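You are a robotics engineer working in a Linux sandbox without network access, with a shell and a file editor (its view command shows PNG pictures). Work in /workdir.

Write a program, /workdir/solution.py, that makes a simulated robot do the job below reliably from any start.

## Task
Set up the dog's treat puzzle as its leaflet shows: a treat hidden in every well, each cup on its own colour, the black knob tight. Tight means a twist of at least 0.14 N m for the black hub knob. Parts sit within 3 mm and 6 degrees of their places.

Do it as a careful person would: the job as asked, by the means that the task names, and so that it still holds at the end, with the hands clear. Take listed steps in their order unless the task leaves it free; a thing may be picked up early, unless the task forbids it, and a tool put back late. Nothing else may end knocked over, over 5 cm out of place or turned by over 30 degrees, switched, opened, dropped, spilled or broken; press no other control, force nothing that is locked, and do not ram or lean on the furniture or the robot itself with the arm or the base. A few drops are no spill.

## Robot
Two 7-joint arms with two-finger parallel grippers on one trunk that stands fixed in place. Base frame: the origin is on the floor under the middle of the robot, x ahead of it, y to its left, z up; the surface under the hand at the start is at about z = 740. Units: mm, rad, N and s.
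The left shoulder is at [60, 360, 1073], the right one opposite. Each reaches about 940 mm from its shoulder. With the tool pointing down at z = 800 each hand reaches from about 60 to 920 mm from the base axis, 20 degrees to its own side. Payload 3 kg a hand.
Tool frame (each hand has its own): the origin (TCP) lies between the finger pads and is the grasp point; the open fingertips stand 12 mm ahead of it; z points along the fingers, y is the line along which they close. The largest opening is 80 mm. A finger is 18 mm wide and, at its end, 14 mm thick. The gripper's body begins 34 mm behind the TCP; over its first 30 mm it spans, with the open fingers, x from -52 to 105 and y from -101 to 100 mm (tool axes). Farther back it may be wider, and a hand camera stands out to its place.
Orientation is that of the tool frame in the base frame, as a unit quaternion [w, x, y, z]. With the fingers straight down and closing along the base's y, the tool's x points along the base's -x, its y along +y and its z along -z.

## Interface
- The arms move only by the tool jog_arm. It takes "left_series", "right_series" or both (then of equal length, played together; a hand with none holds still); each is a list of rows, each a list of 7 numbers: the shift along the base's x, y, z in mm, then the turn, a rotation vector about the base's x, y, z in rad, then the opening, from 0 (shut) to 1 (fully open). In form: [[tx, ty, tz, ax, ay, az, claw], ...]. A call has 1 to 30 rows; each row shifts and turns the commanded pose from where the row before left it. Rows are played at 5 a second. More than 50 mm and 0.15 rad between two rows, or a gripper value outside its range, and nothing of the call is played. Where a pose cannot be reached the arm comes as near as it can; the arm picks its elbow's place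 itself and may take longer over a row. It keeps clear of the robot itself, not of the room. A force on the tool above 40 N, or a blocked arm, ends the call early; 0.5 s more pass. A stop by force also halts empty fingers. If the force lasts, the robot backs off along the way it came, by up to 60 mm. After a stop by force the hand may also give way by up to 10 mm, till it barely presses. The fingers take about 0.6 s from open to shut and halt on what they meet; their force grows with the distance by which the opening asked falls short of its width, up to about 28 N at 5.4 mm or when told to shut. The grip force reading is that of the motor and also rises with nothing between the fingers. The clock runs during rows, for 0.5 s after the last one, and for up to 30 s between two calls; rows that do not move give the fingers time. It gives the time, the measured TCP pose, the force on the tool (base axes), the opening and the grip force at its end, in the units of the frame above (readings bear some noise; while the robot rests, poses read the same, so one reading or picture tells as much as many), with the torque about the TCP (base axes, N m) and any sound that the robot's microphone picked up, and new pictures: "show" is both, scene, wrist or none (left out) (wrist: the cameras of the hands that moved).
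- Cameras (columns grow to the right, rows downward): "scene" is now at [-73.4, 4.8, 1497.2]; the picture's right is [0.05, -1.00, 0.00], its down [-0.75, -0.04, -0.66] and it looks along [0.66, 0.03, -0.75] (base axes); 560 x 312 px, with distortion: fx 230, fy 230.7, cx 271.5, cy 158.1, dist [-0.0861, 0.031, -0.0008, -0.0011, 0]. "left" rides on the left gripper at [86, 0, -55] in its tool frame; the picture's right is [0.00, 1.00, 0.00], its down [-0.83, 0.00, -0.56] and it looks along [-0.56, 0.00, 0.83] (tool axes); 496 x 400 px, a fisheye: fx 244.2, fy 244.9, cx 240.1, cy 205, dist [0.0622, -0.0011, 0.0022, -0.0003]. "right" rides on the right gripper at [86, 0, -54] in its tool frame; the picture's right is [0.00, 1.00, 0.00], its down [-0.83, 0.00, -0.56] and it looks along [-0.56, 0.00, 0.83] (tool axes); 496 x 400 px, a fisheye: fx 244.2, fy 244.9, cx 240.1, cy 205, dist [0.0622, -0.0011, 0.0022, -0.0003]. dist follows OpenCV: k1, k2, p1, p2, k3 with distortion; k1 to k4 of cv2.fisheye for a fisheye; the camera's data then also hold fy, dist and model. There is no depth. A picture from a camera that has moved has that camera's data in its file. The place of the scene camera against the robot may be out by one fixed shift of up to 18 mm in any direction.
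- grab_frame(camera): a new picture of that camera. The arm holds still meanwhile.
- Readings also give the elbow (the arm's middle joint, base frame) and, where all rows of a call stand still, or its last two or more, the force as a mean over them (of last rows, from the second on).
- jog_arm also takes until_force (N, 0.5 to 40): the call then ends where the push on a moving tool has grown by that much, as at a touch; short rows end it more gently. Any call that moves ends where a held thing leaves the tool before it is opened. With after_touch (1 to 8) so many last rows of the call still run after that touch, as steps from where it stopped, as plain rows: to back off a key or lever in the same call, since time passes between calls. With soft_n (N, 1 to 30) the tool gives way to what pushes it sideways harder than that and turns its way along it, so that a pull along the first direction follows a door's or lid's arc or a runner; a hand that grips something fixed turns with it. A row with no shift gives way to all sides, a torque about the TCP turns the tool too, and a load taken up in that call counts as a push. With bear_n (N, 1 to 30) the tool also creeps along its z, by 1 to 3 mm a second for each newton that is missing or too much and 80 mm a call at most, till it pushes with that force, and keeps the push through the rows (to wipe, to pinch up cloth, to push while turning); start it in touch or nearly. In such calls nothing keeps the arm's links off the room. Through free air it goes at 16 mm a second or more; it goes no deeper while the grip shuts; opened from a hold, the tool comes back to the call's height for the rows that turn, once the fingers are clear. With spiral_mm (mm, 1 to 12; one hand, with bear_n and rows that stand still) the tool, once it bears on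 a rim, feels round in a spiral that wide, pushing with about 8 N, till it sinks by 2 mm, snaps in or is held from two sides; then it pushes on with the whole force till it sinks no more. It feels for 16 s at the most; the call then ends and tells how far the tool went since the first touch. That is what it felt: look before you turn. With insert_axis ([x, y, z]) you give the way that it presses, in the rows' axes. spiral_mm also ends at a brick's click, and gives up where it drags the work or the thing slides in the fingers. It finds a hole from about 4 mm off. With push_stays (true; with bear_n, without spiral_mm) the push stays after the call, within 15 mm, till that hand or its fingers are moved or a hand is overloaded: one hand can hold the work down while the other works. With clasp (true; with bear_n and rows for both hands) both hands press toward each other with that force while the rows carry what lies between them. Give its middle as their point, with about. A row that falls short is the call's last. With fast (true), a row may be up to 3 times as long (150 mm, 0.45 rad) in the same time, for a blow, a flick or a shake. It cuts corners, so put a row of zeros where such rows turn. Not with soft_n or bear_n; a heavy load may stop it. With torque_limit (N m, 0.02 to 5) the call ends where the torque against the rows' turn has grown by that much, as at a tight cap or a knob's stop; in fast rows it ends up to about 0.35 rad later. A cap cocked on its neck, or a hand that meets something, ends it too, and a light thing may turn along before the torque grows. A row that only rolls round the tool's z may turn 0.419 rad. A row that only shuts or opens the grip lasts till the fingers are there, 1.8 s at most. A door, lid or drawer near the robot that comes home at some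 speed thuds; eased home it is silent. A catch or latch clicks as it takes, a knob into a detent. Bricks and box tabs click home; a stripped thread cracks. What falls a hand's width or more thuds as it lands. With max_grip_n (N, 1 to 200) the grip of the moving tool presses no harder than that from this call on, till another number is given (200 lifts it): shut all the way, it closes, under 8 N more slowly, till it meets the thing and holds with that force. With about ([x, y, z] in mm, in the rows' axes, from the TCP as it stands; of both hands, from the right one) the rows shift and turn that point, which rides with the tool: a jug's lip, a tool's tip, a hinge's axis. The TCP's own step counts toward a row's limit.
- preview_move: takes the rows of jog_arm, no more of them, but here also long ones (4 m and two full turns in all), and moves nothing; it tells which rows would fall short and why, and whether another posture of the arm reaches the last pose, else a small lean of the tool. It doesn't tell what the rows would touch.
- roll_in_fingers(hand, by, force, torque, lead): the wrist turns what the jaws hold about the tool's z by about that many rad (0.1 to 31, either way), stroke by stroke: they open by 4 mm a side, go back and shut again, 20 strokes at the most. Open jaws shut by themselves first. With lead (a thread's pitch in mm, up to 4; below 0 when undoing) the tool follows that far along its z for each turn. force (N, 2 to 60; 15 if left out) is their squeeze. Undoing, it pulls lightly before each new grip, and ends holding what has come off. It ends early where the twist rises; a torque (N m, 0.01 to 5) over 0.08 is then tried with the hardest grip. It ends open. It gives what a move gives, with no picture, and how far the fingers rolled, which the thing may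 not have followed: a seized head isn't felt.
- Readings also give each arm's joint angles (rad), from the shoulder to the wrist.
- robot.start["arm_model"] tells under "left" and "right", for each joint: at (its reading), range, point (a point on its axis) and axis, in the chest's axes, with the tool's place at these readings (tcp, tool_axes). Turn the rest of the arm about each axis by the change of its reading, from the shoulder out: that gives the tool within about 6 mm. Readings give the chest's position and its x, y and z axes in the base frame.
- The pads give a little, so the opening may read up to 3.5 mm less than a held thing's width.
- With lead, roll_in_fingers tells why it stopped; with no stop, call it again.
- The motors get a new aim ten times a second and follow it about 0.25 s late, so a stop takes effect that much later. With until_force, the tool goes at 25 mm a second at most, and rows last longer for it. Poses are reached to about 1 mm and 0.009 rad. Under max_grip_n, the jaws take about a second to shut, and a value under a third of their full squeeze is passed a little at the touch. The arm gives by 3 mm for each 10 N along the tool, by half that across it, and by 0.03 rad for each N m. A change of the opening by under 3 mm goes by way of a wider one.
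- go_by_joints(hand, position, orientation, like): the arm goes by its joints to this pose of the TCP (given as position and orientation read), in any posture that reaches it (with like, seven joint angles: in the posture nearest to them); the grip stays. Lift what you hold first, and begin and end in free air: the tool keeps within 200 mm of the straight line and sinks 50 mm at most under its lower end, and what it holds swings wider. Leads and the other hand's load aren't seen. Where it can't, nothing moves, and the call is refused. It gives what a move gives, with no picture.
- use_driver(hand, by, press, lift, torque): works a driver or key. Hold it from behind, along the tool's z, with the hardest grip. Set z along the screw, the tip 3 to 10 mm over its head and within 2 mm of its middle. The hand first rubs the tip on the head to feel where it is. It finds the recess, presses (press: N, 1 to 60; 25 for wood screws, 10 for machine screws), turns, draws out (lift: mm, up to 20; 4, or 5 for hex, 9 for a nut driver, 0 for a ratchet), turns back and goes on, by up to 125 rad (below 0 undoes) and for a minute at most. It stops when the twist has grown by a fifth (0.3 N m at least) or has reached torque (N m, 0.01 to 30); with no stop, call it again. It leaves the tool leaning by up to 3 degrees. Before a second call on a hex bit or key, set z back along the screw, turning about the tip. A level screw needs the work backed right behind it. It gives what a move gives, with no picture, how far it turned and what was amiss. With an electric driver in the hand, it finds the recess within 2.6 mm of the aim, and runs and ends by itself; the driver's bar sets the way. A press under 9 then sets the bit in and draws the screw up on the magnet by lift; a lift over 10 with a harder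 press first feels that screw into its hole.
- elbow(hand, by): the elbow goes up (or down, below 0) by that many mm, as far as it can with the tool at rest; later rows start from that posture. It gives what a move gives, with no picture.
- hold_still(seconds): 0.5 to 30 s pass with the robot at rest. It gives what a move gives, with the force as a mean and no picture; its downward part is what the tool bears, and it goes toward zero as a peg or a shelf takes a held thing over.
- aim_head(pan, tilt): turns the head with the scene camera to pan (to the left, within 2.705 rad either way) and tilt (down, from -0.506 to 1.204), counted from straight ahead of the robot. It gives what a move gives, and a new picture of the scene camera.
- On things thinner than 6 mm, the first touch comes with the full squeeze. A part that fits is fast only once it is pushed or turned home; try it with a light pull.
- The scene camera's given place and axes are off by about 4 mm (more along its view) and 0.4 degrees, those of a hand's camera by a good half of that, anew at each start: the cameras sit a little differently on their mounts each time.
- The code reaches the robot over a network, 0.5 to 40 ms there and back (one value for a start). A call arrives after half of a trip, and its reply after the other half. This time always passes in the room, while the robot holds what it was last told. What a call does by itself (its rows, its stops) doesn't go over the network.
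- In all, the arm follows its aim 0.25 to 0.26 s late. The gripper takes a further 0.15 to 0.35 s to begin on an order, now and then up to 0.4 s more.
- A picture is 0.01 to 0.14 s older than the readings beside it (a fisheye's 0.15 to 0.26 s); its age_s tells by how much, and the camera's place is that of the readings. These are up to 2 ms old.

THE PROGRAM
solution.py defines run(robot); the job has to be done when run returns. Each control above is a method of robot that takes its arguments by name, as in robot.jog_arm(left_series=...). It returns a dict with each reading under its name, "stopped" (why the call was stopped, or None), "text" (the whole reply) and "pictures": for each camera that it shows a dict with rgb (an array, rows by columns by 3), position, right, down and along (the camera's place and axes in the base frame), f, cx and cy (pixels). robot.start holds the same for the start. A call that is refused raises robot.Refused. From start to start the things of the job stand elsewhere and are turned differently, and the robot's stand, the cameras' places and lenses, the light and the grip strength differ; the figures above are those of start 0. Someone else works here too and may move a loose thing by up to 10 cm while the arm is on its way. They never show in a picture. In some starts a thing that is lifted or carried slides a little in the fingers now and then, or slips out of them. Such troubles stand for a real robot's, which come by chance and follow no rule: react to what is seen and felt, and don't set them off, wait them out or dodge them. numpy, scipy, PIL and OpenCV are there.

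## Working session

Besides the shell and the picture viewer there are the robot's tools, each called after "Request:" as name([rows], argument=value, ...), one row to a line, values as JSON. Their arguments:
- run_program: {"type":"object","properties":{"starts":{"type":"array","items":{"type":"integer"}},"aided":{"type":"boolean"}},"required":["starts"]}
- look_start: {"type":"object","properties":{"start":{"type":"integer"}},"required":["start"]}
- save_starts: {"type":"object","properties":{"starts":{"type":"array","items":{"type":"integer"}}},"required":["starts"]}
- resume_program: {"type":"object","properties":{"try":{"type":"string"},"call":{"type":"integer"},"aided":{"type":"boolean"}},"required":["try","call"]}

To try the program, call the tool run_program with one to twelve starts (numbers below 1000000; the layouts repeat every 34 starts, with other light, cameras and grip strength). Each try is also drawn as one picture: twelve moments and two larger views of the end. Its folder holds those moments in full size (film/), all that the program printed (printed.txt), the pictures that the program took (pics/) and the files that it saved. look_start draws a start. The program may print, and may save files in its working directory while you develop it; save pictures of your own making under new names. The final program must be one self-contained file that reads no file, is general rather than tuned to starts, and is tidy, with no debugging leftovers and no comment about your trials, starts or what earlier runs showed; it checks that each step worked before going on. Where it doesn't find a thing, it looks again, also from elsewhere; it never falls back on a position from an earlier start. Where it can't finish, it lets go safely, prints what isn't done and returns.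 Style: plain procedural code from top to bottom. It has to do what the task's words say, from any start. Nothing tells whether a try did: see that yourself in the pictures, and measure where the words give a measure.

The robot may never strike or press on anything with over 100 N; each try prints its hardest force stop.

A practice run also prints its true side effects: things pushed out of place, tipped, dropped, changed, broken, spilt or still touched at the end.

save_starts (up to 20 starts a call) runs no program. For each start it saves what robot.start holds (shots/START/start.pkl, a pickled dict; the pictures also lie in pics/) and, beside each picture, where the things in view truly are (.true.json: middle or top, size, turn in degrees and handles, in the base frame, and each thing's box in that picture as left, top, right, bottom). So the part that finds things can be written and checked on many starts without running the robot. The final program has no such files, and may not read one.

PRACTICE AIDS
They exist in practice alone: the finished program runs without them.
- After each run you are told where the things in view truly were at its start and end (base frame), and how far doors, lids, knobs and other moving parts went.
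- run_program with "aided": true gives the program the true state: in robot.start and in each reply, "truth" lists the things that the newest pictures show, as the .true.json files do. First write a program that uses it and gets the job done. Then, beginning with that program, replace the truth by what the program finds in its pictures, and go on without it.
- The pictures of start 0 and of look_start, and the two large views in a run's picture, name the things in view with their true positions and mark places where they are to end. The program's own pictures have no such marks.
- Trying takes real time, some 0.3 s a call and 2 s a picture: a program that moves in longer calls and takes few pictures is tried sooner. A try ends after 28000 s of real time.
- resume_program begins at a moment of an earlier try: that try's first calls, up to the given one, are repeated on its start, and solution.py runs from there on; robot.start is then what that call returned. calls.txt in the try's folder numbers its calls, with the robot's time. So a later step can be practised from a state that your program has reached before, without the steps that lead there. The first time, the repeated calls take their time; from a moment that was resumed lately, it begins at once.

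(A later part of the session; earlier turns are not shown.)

View /workdir/view/v.png

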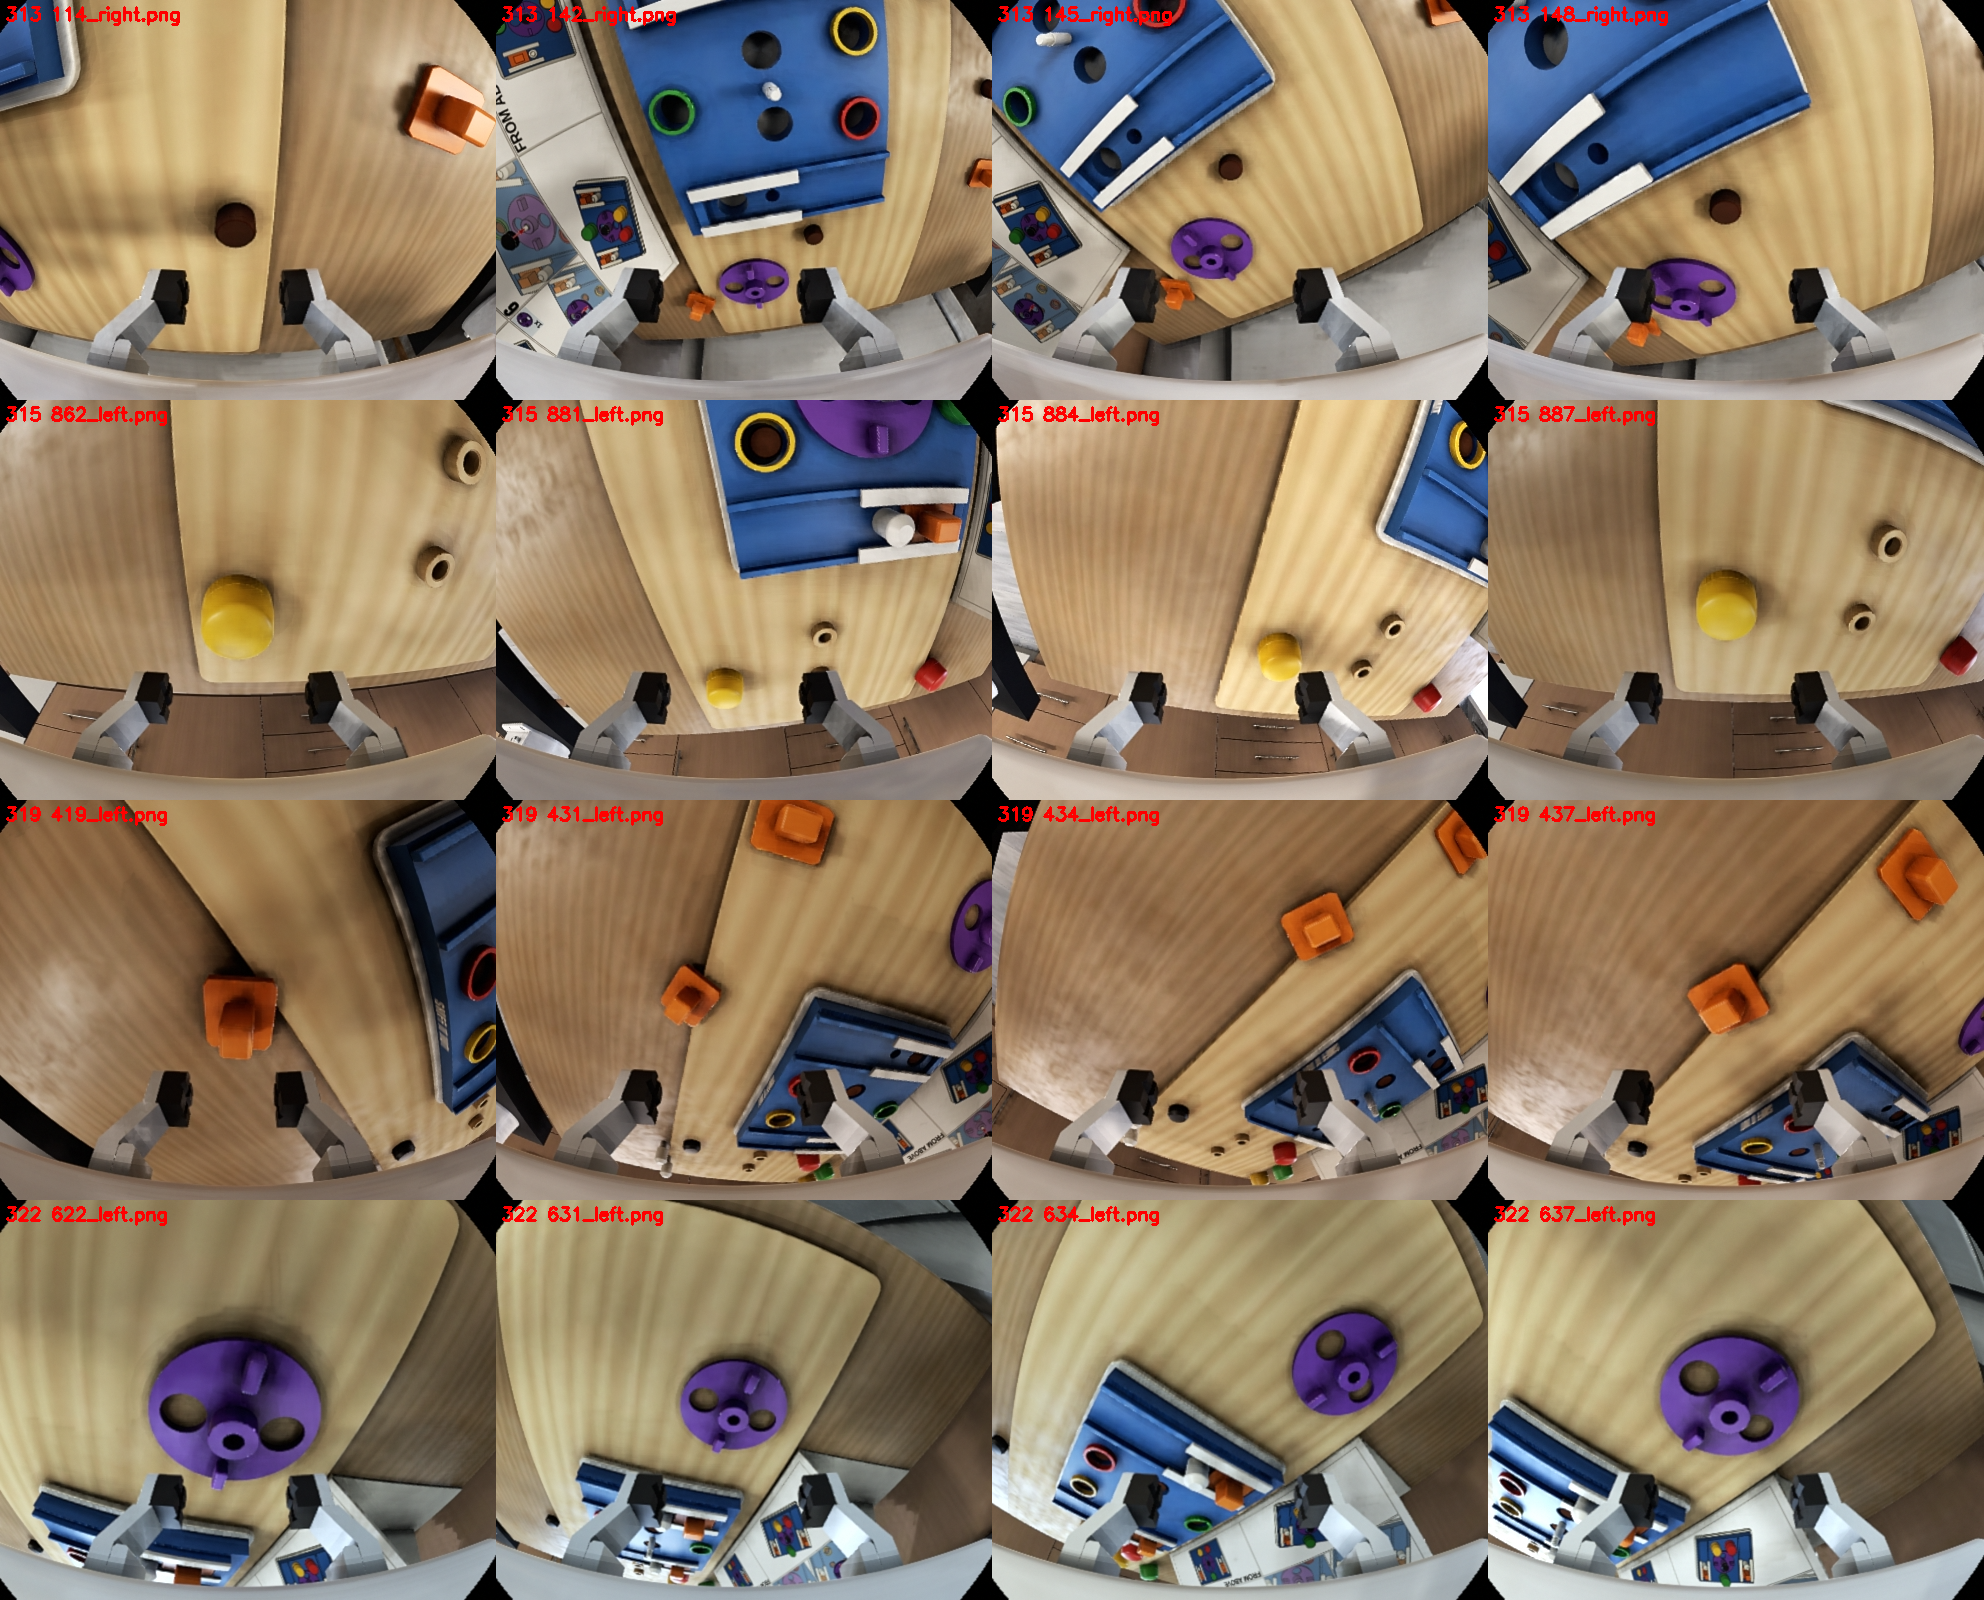

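```bash
cd /workdir && for a in 313:96:30 315:808:22 319:381:14 322:577:12; do IFS=: read s c n <<<"$a"; echo == $s; sed -n "$c,$((c+n))p" runs/040_start$s/calls.txt | cut -c1-170; cat runs/040_start$s/printed.txt | head -5; done
```

```text
== 313
96 138.7 s grab_frame
97 140.3 s jog_arm
98 141.2 s jog_arm
99 142.2 s jog_arm
100 143.1 s jog_arm
101 144.6 s jog_arm
102 145.6 s jog_arm
103 146.5 s jog_arm
104 147.4 s jog_arm
105 148.6 s jog_arm
106 150.1 s jog_arm
107 150.2 s preview_move
108 150.2 s preview_move
109 150.3 s preview_move
110 150.3 s preview_move
111 150.3 s preview_move
112 150.4 s preview_move
113 150.4 s preview_move
114 150.5 s preview_move
115 150.5 s preview_move
116 150.6 s preview_move
117 150.6 s preview_move
118 150.7 s preview_move
119 154.0 s jog_arm
120 154.1 s preview_move
121 156.4 s jog_arm
122 156.5 s grab_frame
123 156.6 s preview_move
124 158.6 s jog_arm
125 158.6 s grab_frame
126 161.3 s preview_move
The puzzle is set up.
== 315
808 1111.9 s grab_frame
809 1113.5 s jog_arm
810 1114.4 s jog_arm
811 1116.5 s jog_arm
812 1117.4 s jog_arm
813 1119.0 s jog_arm
814 1120.5 s jog_arm
815 1120.6 s preview_move
816 1120.6 s preview_move
817 1120.6 s preview_move
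818 1120.7 s preview_move
819 1120.7 s preview_move
820 1120.8 s preview_move
821 1120.8 s preview_move
822 1120.8 s preview_move
823 1123.3 s jog_arm
824 1123.4 s preview_move
825 1125.7 s jog_arm
826 1125.7 s grab_frame
827 1125.8 s preview_move
828 1127.8 s jog_arm
829 1127.8 s grab_frame
830 1128.5 s preview_move
The puzzle is set up.
== 319
381 437.0 s grab_frame
382 438.6 s jog_arm
383 439.5 s jog_arm
384 441.6 s jog_arm
385 442.6 s jog_arm
386 443.7 s jog_arm
387 445.2 s jog_arm
388 445.3 s preview_move
389 447.7 s jog_arm
390 447.8 s preview_move
391 450.1 s jog_arm
392 450.1 s grab_frame
393 450.3 s preview_move
394 452.2 s jog_arm
395 452.2 s grab_frame
The puzzle is set up.
== 322
577 657.6 s grab_frame
578 659.2 s jog_arm
579 660.1 s jog_arm
580 661.9 s jog_arm
581 663.2 s jog_arm
582 664.7 s jog_arm
583 664.8 s preview_move
584 666.8 s jog_arm
585 666.8 s grab_frame
586 666.9 s preview_move
587 668.8 s jog_arm
588 668.9 s grab_frame
589 669.8 s preview_move
The puzzle is set up.
```

```bash
cd /workdir && sed -n 1,620p solution.py
```

```text
"""Set up the dog's treat puzzle as its leaflet shows.

The program finds the puzzle's base, calibrates both hand cameras on it and surveys the table. It then
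takes the leaflet's steps in order: treats, covers, pegs, wheel, knob, cups. Each part is measured by
fitting its outline to close pictures, gripped where the hand has room, set in by touch and looked at again.

Lengths are in mm, angles in rad. A pose is a pair (position, rotation matrix) in the robot's frame.
"""
from contextlib import suppress
from functools import lru_cache
from itertools import islice

import cv2
import numpy as np
from numpy.linalg import norm
from scipy.spatial.transform import Rotation

S = {}  # what is known: the robot, its last reading, the base's pose, the parts


class Stuck(Exception):
    """A step can't be done."""


# ---------------------------------------------------------------- poses

X, Y, Z = np.eye(3)
DOWN = np.diag([-1.0, 1.0, -1.0])
DEG = np.pi / 180


def turn(vector):
    return cv2.Rodrigues(np.asarray(vector, float))[0]


def turn_vector(R):
    return Rotation.from_matrix(R).as_rotvec()


def wrap(angle, period=2 * np.pi):
    return (angle + period / 2) % period - period / 2


def to_world(pose, points):
    return np.asarray(points, float) @ pose[1].T + pose[0]


def to_local(pose, points):
    return (np.asarray(points, float) - pose[0]) @ pose[1]


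def compose(outer, inner):
    return to_world(outer, inner[0]), outer[1] @ inner[1]


def inverse(pose):
    return -pose[0] @ pose[1], pose[1].T


def shifted(pose, shift):
    return pose[0] + shift, pose[1]


def lean_and_yaw(R):
    """Split a rotation into a turn about the vertical and the lean (a rotation vector) that follows it."""
    axis = np.array([-R[1, 2], R[0, 2], 0])
    lean = (axis / norm(axis) if norm(axis) > 1e-9 else X) * np.arctan2(norm(axis), R[2, 2])
    flat = turn(-lean) @ R
    return lean, np.arctan2(flat[1, 0], flat[0, 0])


def tilt_of(pose):
    return np.arccos(np.clip(pose[1][2, 2], -1, 1))


# ---------------------------------------------------------------- shapes
# A shape is a list of convex pieces; a piece is its corner points and whether it is round.

def lathe(profile, x=0.0, y=0.0):
    a = np.arange(32) * np.pi / 16
    return np.concatenate([np.c_[x + r * np.cos(a), y + r * np.sin(a), np.full(32, z)] for r, z in profile]), True


def block(xs, ys, zs):
    return np.array([[x, y, z] for x in xs for y in ys for z in zs], float), False


def plate(profile, cut):
    return np.array([[sx * a, sy * b, z] for x, y, z in profile for sx in (1, -1) for sy in (1, -1)
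                     for a, b in ((x, y - cut), (x - cut, y))], float), False


# The parts in the leaflet's order, each about its middle and standing as it is to end.
CUP = [lathe([(22, -17), (22, -8), (20, 11.6), (13.5, 16.6)])]
SHAPE = {
    'treat': [lathe([(10, -8), (11, -6.5), (11, 5.0), (9.5, 7.4)])],
    'cover': [plate([(24.8, 20.8, -15), (24.8, 20.8, -9.3)], 4),
              plate([(11.7, 8.8, -9), (11.7, 8.8, 13.2), (9.7, 6.8, 14.7)], 2)],
    'peg': [lathe([(5.8, -22), (5.8, -8)]), lathe([(10.6, -8), (11.3, 14.7), (6, 22)])],
    'wheel': [lathe([(49, -10), (49, -4)]), lathe([(13.7, -4), (13.7, 10)]),
              block((-4, 4), (29, 46), (-4, 7)), block((-4, 4), (-46, -29), (-4, 7))],
    'knob': [lathe([(15, -8.5), (15, 2.6), (11.6, 7.6)])],
    'green': CUP, 'yellow': CUP, 'red': CUP}
CUPS = 'green', 'yellow', 'red'
NAME = {kind: kind + ' cup' * (kind in CUPS) for kind in SHAPE}
COUNT = dict(treat=7, cover=2, peg=2, wheel=1, knob=1, green=1, yellow=1, red=1)
HEIGHT = dict(treat=16, cover=30, peg=44, wheel=20, knob=17, green=34, yellow=34, red=34)
WIDTH = dict(treat=22, cover=18, peg=23, wheel=28, knob=30, green=43, yellow=43, red=43)  # where it is gripped

# The base, from the middle of its deck; x points the way that the covers slide shut.
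BOARD_Z, TABLE_Z, TRACK_Y = -27, -36, 95
RING_WELLS = [(75, 0), (-69.6, -34), (-69.6, 34)]
OPEN_WELLS = [(50, TRACK_Y), (50, -TRACK_Y), (0, 29), (0, -29)]
WELLS = OPEN_WELLS + RING_WELLS
PEG_HOLES = [(12, TRACK_Y), (12, -TRACK_Y)]
RINGS = [lathe([(17.5, 0), (17.5, 6)], *at) for at in RING_WELLS]
RAILS = [block((-12, 85), (y + 15 * s, y + 27 * s), (7, 10)) for y in (TRACK_Y, -TRACK_Y) for s in (1, -1)]
WALLS = [block((-100, 85), (y + 22 * s, y + 27 * s), (0, 7)) for y in (TRACK_Y, -TRACK_Y) for s in (1, -1)]
POST = lathe([(5, 0), (5, 20), (4, 32)])
BODY = block((-103, 103), (-128, 128), (BOARD_Z, 0))
TUNNELS = [block((-12, 85), (y - 27, y + 27), (0, 10)) for y in (TRACK_Y, -TRACK_Y)]  # no room for fingers in there

# What stands round the base, from where the base is first seen.
TABLE_HEIGHT = 740  # over the floor, roughly
TABLE = block((-455, 310), (-430, 430), (-200, TABLE_Z))
BOARD = block((-196.5, 136.5), (-400, 400), (TABLE_Z, BOARD_Z))
HOLDERS = [lathe([(11, BOARD_Z), (11, BOARD_Z + 14)], -30, y) for y in (-215, -285)]
FRIDGE = block((-450, 400), (505, 1100), (-750, 1100))
PANEL = block((234, 900), (440, 1100), (-750, 1100))  # the wall that stands out beyond the fridge
LEAFLET = block((0, 315), (-211, 211), (-250, 0))
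LEAFLET_POSE = np.array([148.0, 0, TABLE_Z]), turn(-60 * DEG * Y)

# The robot.
HANDS = ('left', 'right')
SIDE = dict(left=1, right=-1)
CAMERA = np.array([86.0, 0, -55])


def grid(xs, ys, zs):
    return np.stack(np.meshgrid(xs, ys, zs), -1).reshape(-1, 3)


@lru_cache
def finger_points(opening):
    rows = ((12, 14), (6, 14), (0, 15), (-8, 17), (-16, 22), (-25, 26), (-34, 28))
    one = np.concatenate([grid(np.linspace(-9, 9, 4), opening / 2 + np.linspace(0, t, 4), [z]) for z, t in rows])
    return np.concatenate([one, one * [1, -1, 1]])


@lru_cache
def hand_points(opening):
    """Points on the fingers, the gripper's body, the box and the camera on it, and the wrist, in the tool frame."""
    span = np.linspace(-101, 101, 21)
    return np.concatenate([
        finger_points(opening), grid([-20, -7, 7, 20], span, [-34]), grid([-25, 25], span, [-55, -78, -100]),
        grid([-52, -41, -30], [-21, -7, 7, 21], [-40, -61, -82]), grid([45, 60], [0], [-66]),
        np.array([91, 0, -62]) + grid([-11, 0, 11], [-13, 0, 13], [-9, 9]) @ turn(-34 * DEG * Y).T,
        lathe([(50, -110), (58, -150), (62, -200)])[0][::3]])


def corners_of(kind, pose):
    return to_world(pose, np.concatenate([piece[0] for piece in SHAPE[kind]]))


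def solids_of(parts):
    return [(part['pose'], piece) for part in parts for piece in SHAPE[part['kind']]]


def on_base(place):
    return to_world(S['base'], place), S['base'][1]


def leaflet():
    return [(compose(S['bench'], LEAFLET_POSE), LEAFLET)]


def fridge():
    return [(S['bench'], FRIDGE), (S['bench'], PANEL)]


def ground():
    """What a part can rest on, as solids: pairs of a pose and a piece."""
    return ([(S['bench'], piece) for piece in [TABLE, BOARD] + HOLDERS]
            + [(S['base'], piece) for piece in [BODY, POST] + RINGS + WALLS + TUNNELS])


def obstacles():
    return boxed(ground() + leaflet() + fridge() + solids_of(S['parts']))


def boxed(solids):
    """The boxes and cylinders round solids, as arrays: middles, axes, half sizes, which are round."""
    low, high = (np.array([limit(piece[0], 0) for _, piece in solids]) for limit in (np.min, np.max))
    return (np.array([to_world(pose, middle) for (pose, _), middle in zip(solids, (low + high) / 2)]),
            np.array([pose[1] for pose, _ in solids]), (high - low) / 2, np.array([piece[1] for _, piece in solids]))


def distances(points, middles, axes, halves, round_ones):
    """The signed distance from each box or cylinder to each point."""
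    offset = np.abs((points - middles[:, None]) @ axes)
    offset[round_ones, :, :2] = np.hypot(offset[round_ones, :, :1], offset[round_ones, :, 1:2]) * [1, 0]
    x, y, z = np.moveaxis(offset - halves[:, None], 2, 0)
    outside = np.sqrt(np.maximum(x, 0) ** 2 + np.maximum(y, 0) ** 2 + np.maximum(z, 0) ** 2)
    return outside + np.minimum(np.maximum(np.maximum(x, y), z), 0)


def gap(points, boxes):
    """The least gap between a cloud of points and boxes, or 50 if there is more room than that."""
    middle = points.mean(0)
    near = distances(middle[None], *boxes)[:, 0] < norm(points - middle, axis=1).max() + 50
    return distances(points, *[array[near] for array in boxes]).min(initial=50)


def off_table(point):
    """How far a point lies beyond the table's edge; less than 0 within it."""
    low, high = TABLE[0].min(0), TABLE[0].max(0)
    return (np.abs(to_local(S['bench'], point) - (low + high) / 2) - (high - low) / 2)[:2].max()


def floor_at(points):
    """The height of the deck, the board or the table under points."""
    height = S['bench'][0][2] + TABLE_Z
    for pose, piece in ((S['bench'], BOARD), (S['base'], BODY)):
        low, high = piece[0].min(0), piece[0].max(0)
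        at = to_local(pose, points)[..., :2]
        height = np.where(np.all((at > low[:2]) & (at < high[:2]), axis=-1), pose[0][2] + high[2], height)
    return height


# ---------------------------------------------------------------- moving the arms

WRIST_RANGE = 142 * DEG
# Joint angles: of an arm that is out of the way, of one whose hand is low in front of the robot, and of both arms
# when the hands face each other with crossed fingers.
REST = np.array([-0.13, -0.62, 0.21, 2.18, 0.12, 1.57, 0.04])
READY = np.array([-0.05, -0.18, 0.39, 2.71, 0.12, 0.6, 0.24])
FACING = dict(left=[0.05, 0.19, 0.37, 2.51, 1.92, 1.34, -0.38], right=[-0.08, 0.11, 0.23, 2.61, 1.7, 1.49, -1.95])


def tool(hand):
    w, x, y, z = S['reading'][hand + '_orientation']
    return np.array(S['reading'][hand + '_position'], float), Rotation.from_quat([x, y, z, w]).as_matrix()


def shoulder(hand):
    return np.array([60.0, 360 * SIDE[hand], 1073])


def bearing(hand, point):
    away = point - shoulder(hand)
    return np.arctan2(away[1], away[0])


def middle_yaw(hand, point):
    """The tool's yaw with the last joint in the middle of its range."""
    return bearing(hand, point) - SIDE[hand] * 45 * DEG


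def spare_reach(hand, pose):
    """How much farther the arm could stretch at this pose."""
    along = pose[1][:, 2]
    away = pose[0] - 207 * along - shoulder(hand)
    return 718 - np.hypot(norm(away - (away @ along) * along) - 88, away @ along)


def last_joint(hand, pose):
    """How far the last joint is from the middle of its range, with the elbow up."""
    x, y, _ = to_local(pose, shoulder(hand) + (150 + 35 * np.sqrt(max(0, spare_reach(hand, pose)))) * Z)
    return wrap(np.arctan2(y, x) + SIDE[hand] * 45 * DEG)


def wrist_turn(hand, pose):
    """How far the tool is spun from its middle yaw. A tool that leans may be spun by over half a turn."""
    spin = wrap(lean_and_yaw(pose[1] @ DOWN)[1] - middle_yaw(hand, pose[0]))
    if abs(spin) < WRIST_RANGE:
        return spin
    joint = last_joint(hand, pose)
    return joint + wrap(spin - joint)


def between(hand, start, end, step, turn_step=0.14):
    """Poses from start (left out) to end; the wrist turns the way that stays inside its range."""
    leans = [lean_and_yaw(pose[1] @ DOWN)[0] for pose in (start, end)]
    yaws = [middle_yaw(hand, pose[0]) + wrist_turn(hand, pose) for pose in (start, end)]
    angle = np.hypot(norm(leans[1] - leans[0]), yaws[1] - yaws[0]) + 0.3 * norm(leans[1] - leans[0])
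    count = int(np.ceil(max(norm(end[0] - start[0]) / step, angle / turn_step, 1)))
    return [(start[0] + (end[0] - start[0]) * t,
             turn(leans[0] + (leans[1] - leans[0]) * t) @ turn(Z * (yaws[0] + (yaws[1] - yaws[0]) * t)) @ DOWN)
            for t in np.arange(1, count + 1) / count]


def path_through(hand, poses, step, turn_step=0.14):
    path = [tool(hand)]
    for pose in poses:
        path += between(hand, path[-1], pose, step, turn_step)
    return path


def rows_of(hand, path):
    return [[float(v) for v in (*(b[0] - a[0]), *turn_vector(b[1] @ a[1].T), S['opening'][hand] / 80)]
            for a, b in zip(path, path[1:])]


def play(hand, path, rest=0, **options):
    """Play a path, then some rows at rest. Returns whether it ran to its end."""
    rows = rows_of(hand, path + path[-1:] * rest)
    for first in range(0, len(rows), 30):
        S['reading'] = S['robot'].jog_arm(**{hand + '_series': rows[first:first + 30]}, **options)
        if S['reading']['stopped']:
            return False
    return True


def move(hand, pose, step=40, **options):
    return play(hand, path_through(hand, [pose], step), **options)


def nudge(hand, shift, step=40, **options):
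    return move(hand, shifted(tool(hand), shift), step, **options)


def set_opening(hand, opening):
    """Open or shut the fingers; returns their width."""
    S['opening'][hand] = opening
    play(hand, [tool(hand)], rest=1)
    return S['reading'][hand + '_grip_width']


def arm(hand, angles):
    """For rows of joint angles: a point on each joint's axis, those axes, the tool's place and its axes."""
    model, points, axes = S['robot'].start['arm_model'][hand], [], []
    shift = np.tile(S['reading']['chest position'], (len(angles), 1))
    R = np.tile(np.transpose(S['reading']['chest axes']), (len(angles), 1, 1))
    for point, axis, change in zip(model['point'], model['axis'], (angles - model['at']).T):
        points.append(R @ point + shift)
        axes.append(R @ axis)
        R = R @ Rotation.from_rotvec(np.outer(change, axis)).as_matrix()
        shift = points[-1] - R @ point
    return np.stack(points, 1), np.stack(axes, 1), R @ model['tcp'] + shift, R @ np.transpose(model['tool_axes'])


def pose_in(hand, posture):
    return next(zip(*arm(hand, np.array([posture]))[2:]))


def follow(hand, angles, pose):
    """The joint angles after a short step to a pose, moved as little as can be, and the way that leaves the tool be."""
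    points, axes, place, R = arm(hand, angles)
    ways, gains, effects = np.linalg.svd(np.concatenate([np.cross(axes, place[:, None] - points) / 300, axes], 2))
    miss = np.c_[(pose[0] - place) / 300, turn_vector(pose[1] @ R.transpose(0, 2, 1))]
    change = np.einsum('nij,nj,njk,nk->ni', ways[..., :6], gains / (gains ** 2 + 1e-3), effects, miss)
    return angles + change, ways[..., 6]


def postures(hand):
    """The arm's joint angles, then those with the elbow swung ever farther to either side and the tool at rest."""
    found = [np.array([S['reading'][hand + '_joint angles']] * 2)]
    swing = follow(hand, found[0], tool(hand))[1] * [[1], [-1]]
    for _ in range(9):
        angles, way = follow(hand, found[-1] + 0.2 * swing, tool(hand))
        swing = way * np.sign(np.sum(way * swing, 1, keepdims=True))
        found.append(angles)
    return np.concatenate(found)[1:]


def elbow_room(hand, angles):
    """For rows of joint angles, the gap between the forearm and the fridge."""
    points, axes = arm(hand, angles)[:2]
    balls = [np.linspace(points[:, 3] + side * axes[:, 3], points[:, 4] + side * axes[:, 5], 5) for side in (60, -60)]
    return distances(np.reshape(balls, (-1, 3)), *boxed(fridge())).reshape(-1, len(angles)).min(0) - 60


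def rate_postures(hand, path):
    """Postures from which the arm may begin a path, and their costs: inf if it would lack room on the way."""
    track = [postures(hand)]
    for pose in path[1:]:
        track.append(follow(hand, track[-1], pose)[0])
    low, high = np.transpose(S['robot'].start['arm_model'][hand]['range'])
    spare = np.minimum(track[1:] - low, high - track[1:]).min(axis=(0, 2))
    room = elbow_room(hand, np.concatenate(track)).reshape(len(track), -1).min(0)
    costs = np.maximum(0, 20 - room) / 8 + 8 * np.maximum(0, 0.12 - spare) + 0.8 * track[-1][:, 2] ** 2
    costs[0] -= 0.4
    return track[0], np.where((room > -3) & (spare > -0.05), costs, np.inf)


def moving_points(hand):
    """The hand and what it holds, in the tool frame."""
    points = [hand_points(max(S['opening'][hand], S['reading'][hand + '_grip_width']))]
    if S['held'][hand]:
        points.append(corners_of(*S['held'][hand]))
    return np.concatenate(points)


def raised(pose, points, over_deck):
    """The pose, lifted if need be till all the points are that high over the deck."""
    return shifted(pose, Z * max(0, S['base'][0][2] + over_deck - to_world(pose, points)[:, 2].min()))


def cleared(pose, points):
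    """The pose, moved if need be till the points are above all the parts and off the fridge."""
    pose = raised(pose, points, 47)
    while gap(to_world(pose, points), boxed(fridge())) < 3:
        pose = shifted(pose, -8 * Y)
    return pose


def route(hand, end):
    """Poses that lead up, across above all the parts, round the leaflet if need be, and down."""
    start, points = tool(hand), moving_points(hand)
    for limit in (np.inf, 100, 40, -20):
        corners = [shifted(pose, -X * max(0, pose[0][0] - S['bench'][0][0] - limit)) for pose in (start, end)]
        across = [cleared(pose, points) for pose in corners[:1] + between(hand, *corners, 60, 0.4)]
        if all(gap(to_world(pose, points), boxed(leaflet())) > 15 for pose in across[1:-1]):
            break
    poses = [raised(start, points, 47)] + across + [raised(end, points, 47)]
    return [a for a, b in zip(poses, poses[1:] + [end]) if norm(b[0] - a[0]) + 100 * norm(b[1] - a[1]) > 0.01] + [end]


def take_postures(hand, series, poses):
    """Go by the joints to each of the poses that the arm can take, in the posture nearest to the one given for it."""
    for angles, (position, R) in zip(series, poses):
        with suppress(S['robot'].Refused):
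            S['reading'] = S['robot'].go_by_joints(hand=hand, like=angles.tolist(), position=position.tolist(),
                                                   orientation=np.roll(Rotation.from_matrix(R).as_quat(), 1).tolist())


def swing_elbow(hand, swing):
    """Take the arm through these postures, with the tool at rest above the parts."""
    move(hand, raised(tool(hand), moving_points(hand), 55))
    take_postures(hand, swing, [tool(hand)] * len(swing))


def past_fridge(hand, angles, points):
    """These joint angles, with the whole arm swung aside as far as it takes to keep it off the fridge."""
    series = angles + np.outer(np.arange(0, 0.7, 0.03), np.eye(7)[0])
    room = [gap(to_world(pose, points), boxed(fridge())) - 15 for pose in zip(*arm(hand, series)[2:])]
    return series[np.argmax(np.minimum(room, elbow_room(hand, series)).clip(max=10))]


def unwind(hand, posture=REST):
    """Take the arm by its joints to a posture, keeping the hand well above the parts and off the fridge."""
    points = moving_points(hand)
    move(hand, raised(tool(hand), points, 80))
    series = np.linspace(S['reading'][hand + '_joint angles'], posture, 8)[1:]
    series = np.array([past_fridge(hand, angles, points) for angles in series])
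    take_postures(hand, series, [raised(pose, points, 100) for pose in zip(*arm(hand, series)[2:])])


def take_turn(hand):
    """Get the other arm out of the way, and this one out of a posture in which its wrist is bent over."""
    if S['working'] not in (hand, None):
        park(S['working'])
    S['working'], angles = hand, S['reading'][hand + '_joint angles']
    if abs(angles[4]) > 1.5 or angles[5] < 0.1:
        unwind(hand, READY if S['held'][hand] else REST)


def can_travel(hand, end):
    """Whether the arm can get to a pose."""
    take_turn(hand)
    path = path_through(hand, route(hand, end), 48)
    if rate_postures(hand, path)[1].min() == np.inf:
        return False
    rows = rows_of(hand, path[:-1:1 + len(path) // 20] + path[-1:])
    try:
        return 'fall short' not in S['robot'].preview_move(**{hand + '_series': rows})['text']
    except S['robot'].Refused:
        return False


def travel(hand, end, opening=None):
    """Go to a pose through free air, with the other arm out of the way. Returns whether the tool got there."""
    take_turn(hand)
    if opening is not None:
        S['opening'][hand] = opening
    for tries_left in (2, 1, 0):
        path = path_through(hand, route(hand, end), 31 if S['held'][hand] else 48)
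        starts, costs = rate_postures(hand, path)
        if np.argmin(costs) == 0 or not tries_left:
            break
        swing_elbow(hand, starts[np.argmin(costs):0:-6][::-1])
    if costs[0] < np.inf:
        play(hand, path, rest=3)
    return norm(tool(hand)[0] - end[0]) < 8 and norm(turn_vector(tool(hand)[1] @ end[1].T)) < 0.08


def park(hand):
    rest = pose_in(hand, REST)
    if not travel(hand, rest):
        unwind(hand)
    if norm(tool(hand)[0] - rest[0]) > 100:
        raise Stuck(f"the {hand} arm can't get out of the way")
    S['working'] = None


# ---------------------------------------------------------------- cameras

def project(picture, points):
    """The pixels at which a hand camera sees points."""
    q = to_local(picture['pose'], points)
    r = np.hypot(q[..., 0], q[..., 1]) + 1e-9
    angle = np.arctan2(r, q[..., 2])
    scale = angle * np.polyval([*picture['dist'][::-1], 1], angle ** 2) / r
    return q[..., :2] * scale[..., None] * [picture['f'], picture['fy']] + [picture['cx'], picture['cy']]


def rays(picture, pixels):
    """The directions in which a hand camera sees pixels."""
    q = (np.asarray(pixels, float) - [picture['cx'], picture['cy']]) / [picture['f'], picture['fy']]
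    r = angle = norm(q, axis=-1, keepdims=True) + 1e-9
    for _ in range(6):
        angle = r / np.polyval([*picture['dist'][::-1], 1], angle ** 2)
    return np.concatenate([q / r * np.sin(angle), np.cos(angle)], -1) @ picture['pose'][1].T


def given_pose(picture):
    u, _, vt = np.linalg.svd(np.array([picture['right'], picture['down'], picture['along']], float).T)
    return np.array(picture['position'], float), u @ vt


def look(hand):
    """Take a picture with a hand's camera."""
    picture = dict(S['robot'].grab_frame(camera=hand)['pictures'][hand])
    picture.update(hand=hand, tool=tool(hand), opening=S['reading'][hand + '_grip_width'])
    picture['pose'] = compose(given_pose(picture), S['mount'][hand])
    return prepare(picture)


def has_room(pose):
    return gap(to_world(pose, hand_points(60)), obstacles()) > 22


def look_from(hand, pose):
    """Take a picture from a pose, drawn in to where the arm reaches; None if there is no room for the hand."""
    pose = shifted(pose, turn(Z * bearing(hand, pose[0])) @ X * min(0, spare_reach(hand, pose) - 12))
    if not has_room(pose) or not can_travel(hand, pose):
        return None
    travel(hand, pose, None if S['held'][hand] else 60)
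    return look(hand)


def view_pose(hand, target, span, wrist, lean, aim):
    """The tool pose that shows a target from span away, in the direction aim of the tool frame."""
    outward = turn(Z * bearing(hand, target)) @ X
    R = turn(np.cross(outward, Z) * lean) @ turn(Z * (middle_yaw(hand, target) + wrist)) @ DOWN
    return target - R @ (CAMERA + span * np.array(aim) / norm(aim)), R


def view_cost(target, sight, earlier):
    """The cost of seeing a point from a direction: from low down, as before, or without the table behind it."""
    alike = max([sight @ (p['pose'][0] - target) / norm(p['pose'][0] - target) for p in earlier] + [0])
    return (12 * max(0, np.arccos(sight[2]) - 0.65) + 12 * max(0, 0.7 - np.arccos(min(alike, 1)))
            + 0.25 * max(0, off_table(target - 44 * sight) + 16))


def look_at(hand, target, earlier=(), span=170):
    """Take a picture of a point from above, from another side than in the earlier pictures."""
    take_turn(hand)
    here, boxes, options = tool(hand), obstacles(), []
    for lean in (0, 0.35, 0.7):
        for wrist in np.arange(-135, 136, 22.5) * DEG:
            for aim in ((-0.7, 0, 1), (-0.15, 0, 1), (-0.45, 0.55, 1), (-0.45, -0.55, 1)):
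                for farther in (0, 60, 130):
                    pose = view_pose(hand, target, span + farther, wrist, lean, aim)
                    sight = (to_world(pose, CAMERA) - target) / (span + farther)
                    cost = abs(wrist - wrist_turn(hand, here)) + 2 * lean + farther / 25
                    if spare_reach(hand, pose) > 12 and abs(wrist_turn(hand, pose)) < WRIST_RANGE:
                        options.append((cost + view_cost(target, sight, earlier), pose))
    poses = (pose for _, pose in sorted(options, key=lambda option: option[0])
             if gap(np.linspace(to_world(pose, CAMERA), target, 14)[:-3], boxes) > 12 and has_room(pose))
    return next(filter(None, (look_from(hand, pose) for pose in islice(poses, 80))), None)


# ---------------------------------------------------------------- colours and outlines

# Limits of log(red / green), log(blue / green) and log brightness, each against the wood's.
COLOUR = dict(treat=((0.24, 0.85), (-0.5, 0.45), (-9, -0.2)), cover=((0.24, 9), (-9, -0.35), (-9, 9)),
              peg=((-0.4, 0.08), (0.16, 0.6), (-0.45, 9)), wheel=((0.0, 9), (0.6, 9), (-9, 9)),
              knob=((-0.45, 0.3), (-0.4, 0.62), (-9, -0.45)), green=((-9, -0.35), (-9, 0.2), (-9, 9)),
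              yellow=((-0.35, 0.33), (-9, -0.3), (-9, 9)), red=((0.62, 9), (-0.5, 0.6), (-1.5, 9)),
              reddish=((0.17, 9), (-9, 0.3), (-9, 9)), grey=((-0.4, 0.08), (0.16, 0.6), (-1.5, 9)))


def pixel_grid(picture, step=1):
    rows, columns = picture['rgb'].shape[:2]
    return np.stack(np.meshgrid(np.arange(0, columns, step), np.arange(0, rows, step)), -1)


def hit(picture, pixels, height):
    """Where the rays of pixels meet a level plane (far away if they don't)."""
    ray, eye = rays(picture, pixels), picture['pose'][0]
    return eye + ray * ((height - eye[2]) / np.minimum(ray[..., 2], -1e-3))[..., None]


def silhouette(picture, solids, margin=0):
    """The pixels that solids cover."""
    mask = np.zeros(picture['rgb'].shape[:2], np.uint8)
    for pose, piece in solids:
        if np.all(to_local(picture['pose'], to_world(pose, piece[0]))[:, 2] > -100):
            pixels = rim(picture, pose, piece[0], 4)[1]
            cv2.fillPoly(mask, [np.round(pixels).astype(np.int32)], 1)
    return cv2.dilate(mask, np.ones((2 * margin + 1, 2 * margin + 1))) > 0


def prepare(picture):
    """Note which pixels are not hidden by the hand, and their colours against the wood."""
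    pixels = pixel_grid(picture)
    middle = (pixels - [picture['cx'], picture['cy']]) / picture['f']
    fingers = [(picture['tool'], block((-10, 10), (s * picture['opening'] / 2, s * (picture['opening'] / 2 + t)), zs))
               for s in (1, -1) for t, zs in ((17, (12, -12)), (28, (-12, -40)))]
    picture['free'] = (norm(middle, axis=-1) < 1.15) & (middle[..., 1] < 0.7 - 0.17 * middle[..., 0] ** 2)
    picture['free'] &= ~silhouette(picture, fingers, 3)
    logs = np.log(cv2.GaussianBlur(picture['rgb'].astype(np.float32), (0, 0), 0.7) + 6)
    ratios = np.stack([logs[..., 0] - logs[..., 1], logs[..., 2] - logs[..., 1], logs.max(2)], -1)
    at = to_local(S['bench'], hit(picture, pixels[::4, ::4], S['bench'][0][2] + BOARD_Z))
    wood = picture['free'][::4, ::4] & (np.abs(at[..., 0] + 150) < 290) & (np.abs(at[..., 1]) < 400)
    wood &= np.abs(ratios[::4, ::4, 1] + 0.45) < 0.35
    if wood.sum() > 300:
        S['wood'][picture['hand']] = np.median(ratios[::4, ::4][wood], 0)
    picture['colour'] = ratios - S['wood'][picture['hand']]
```

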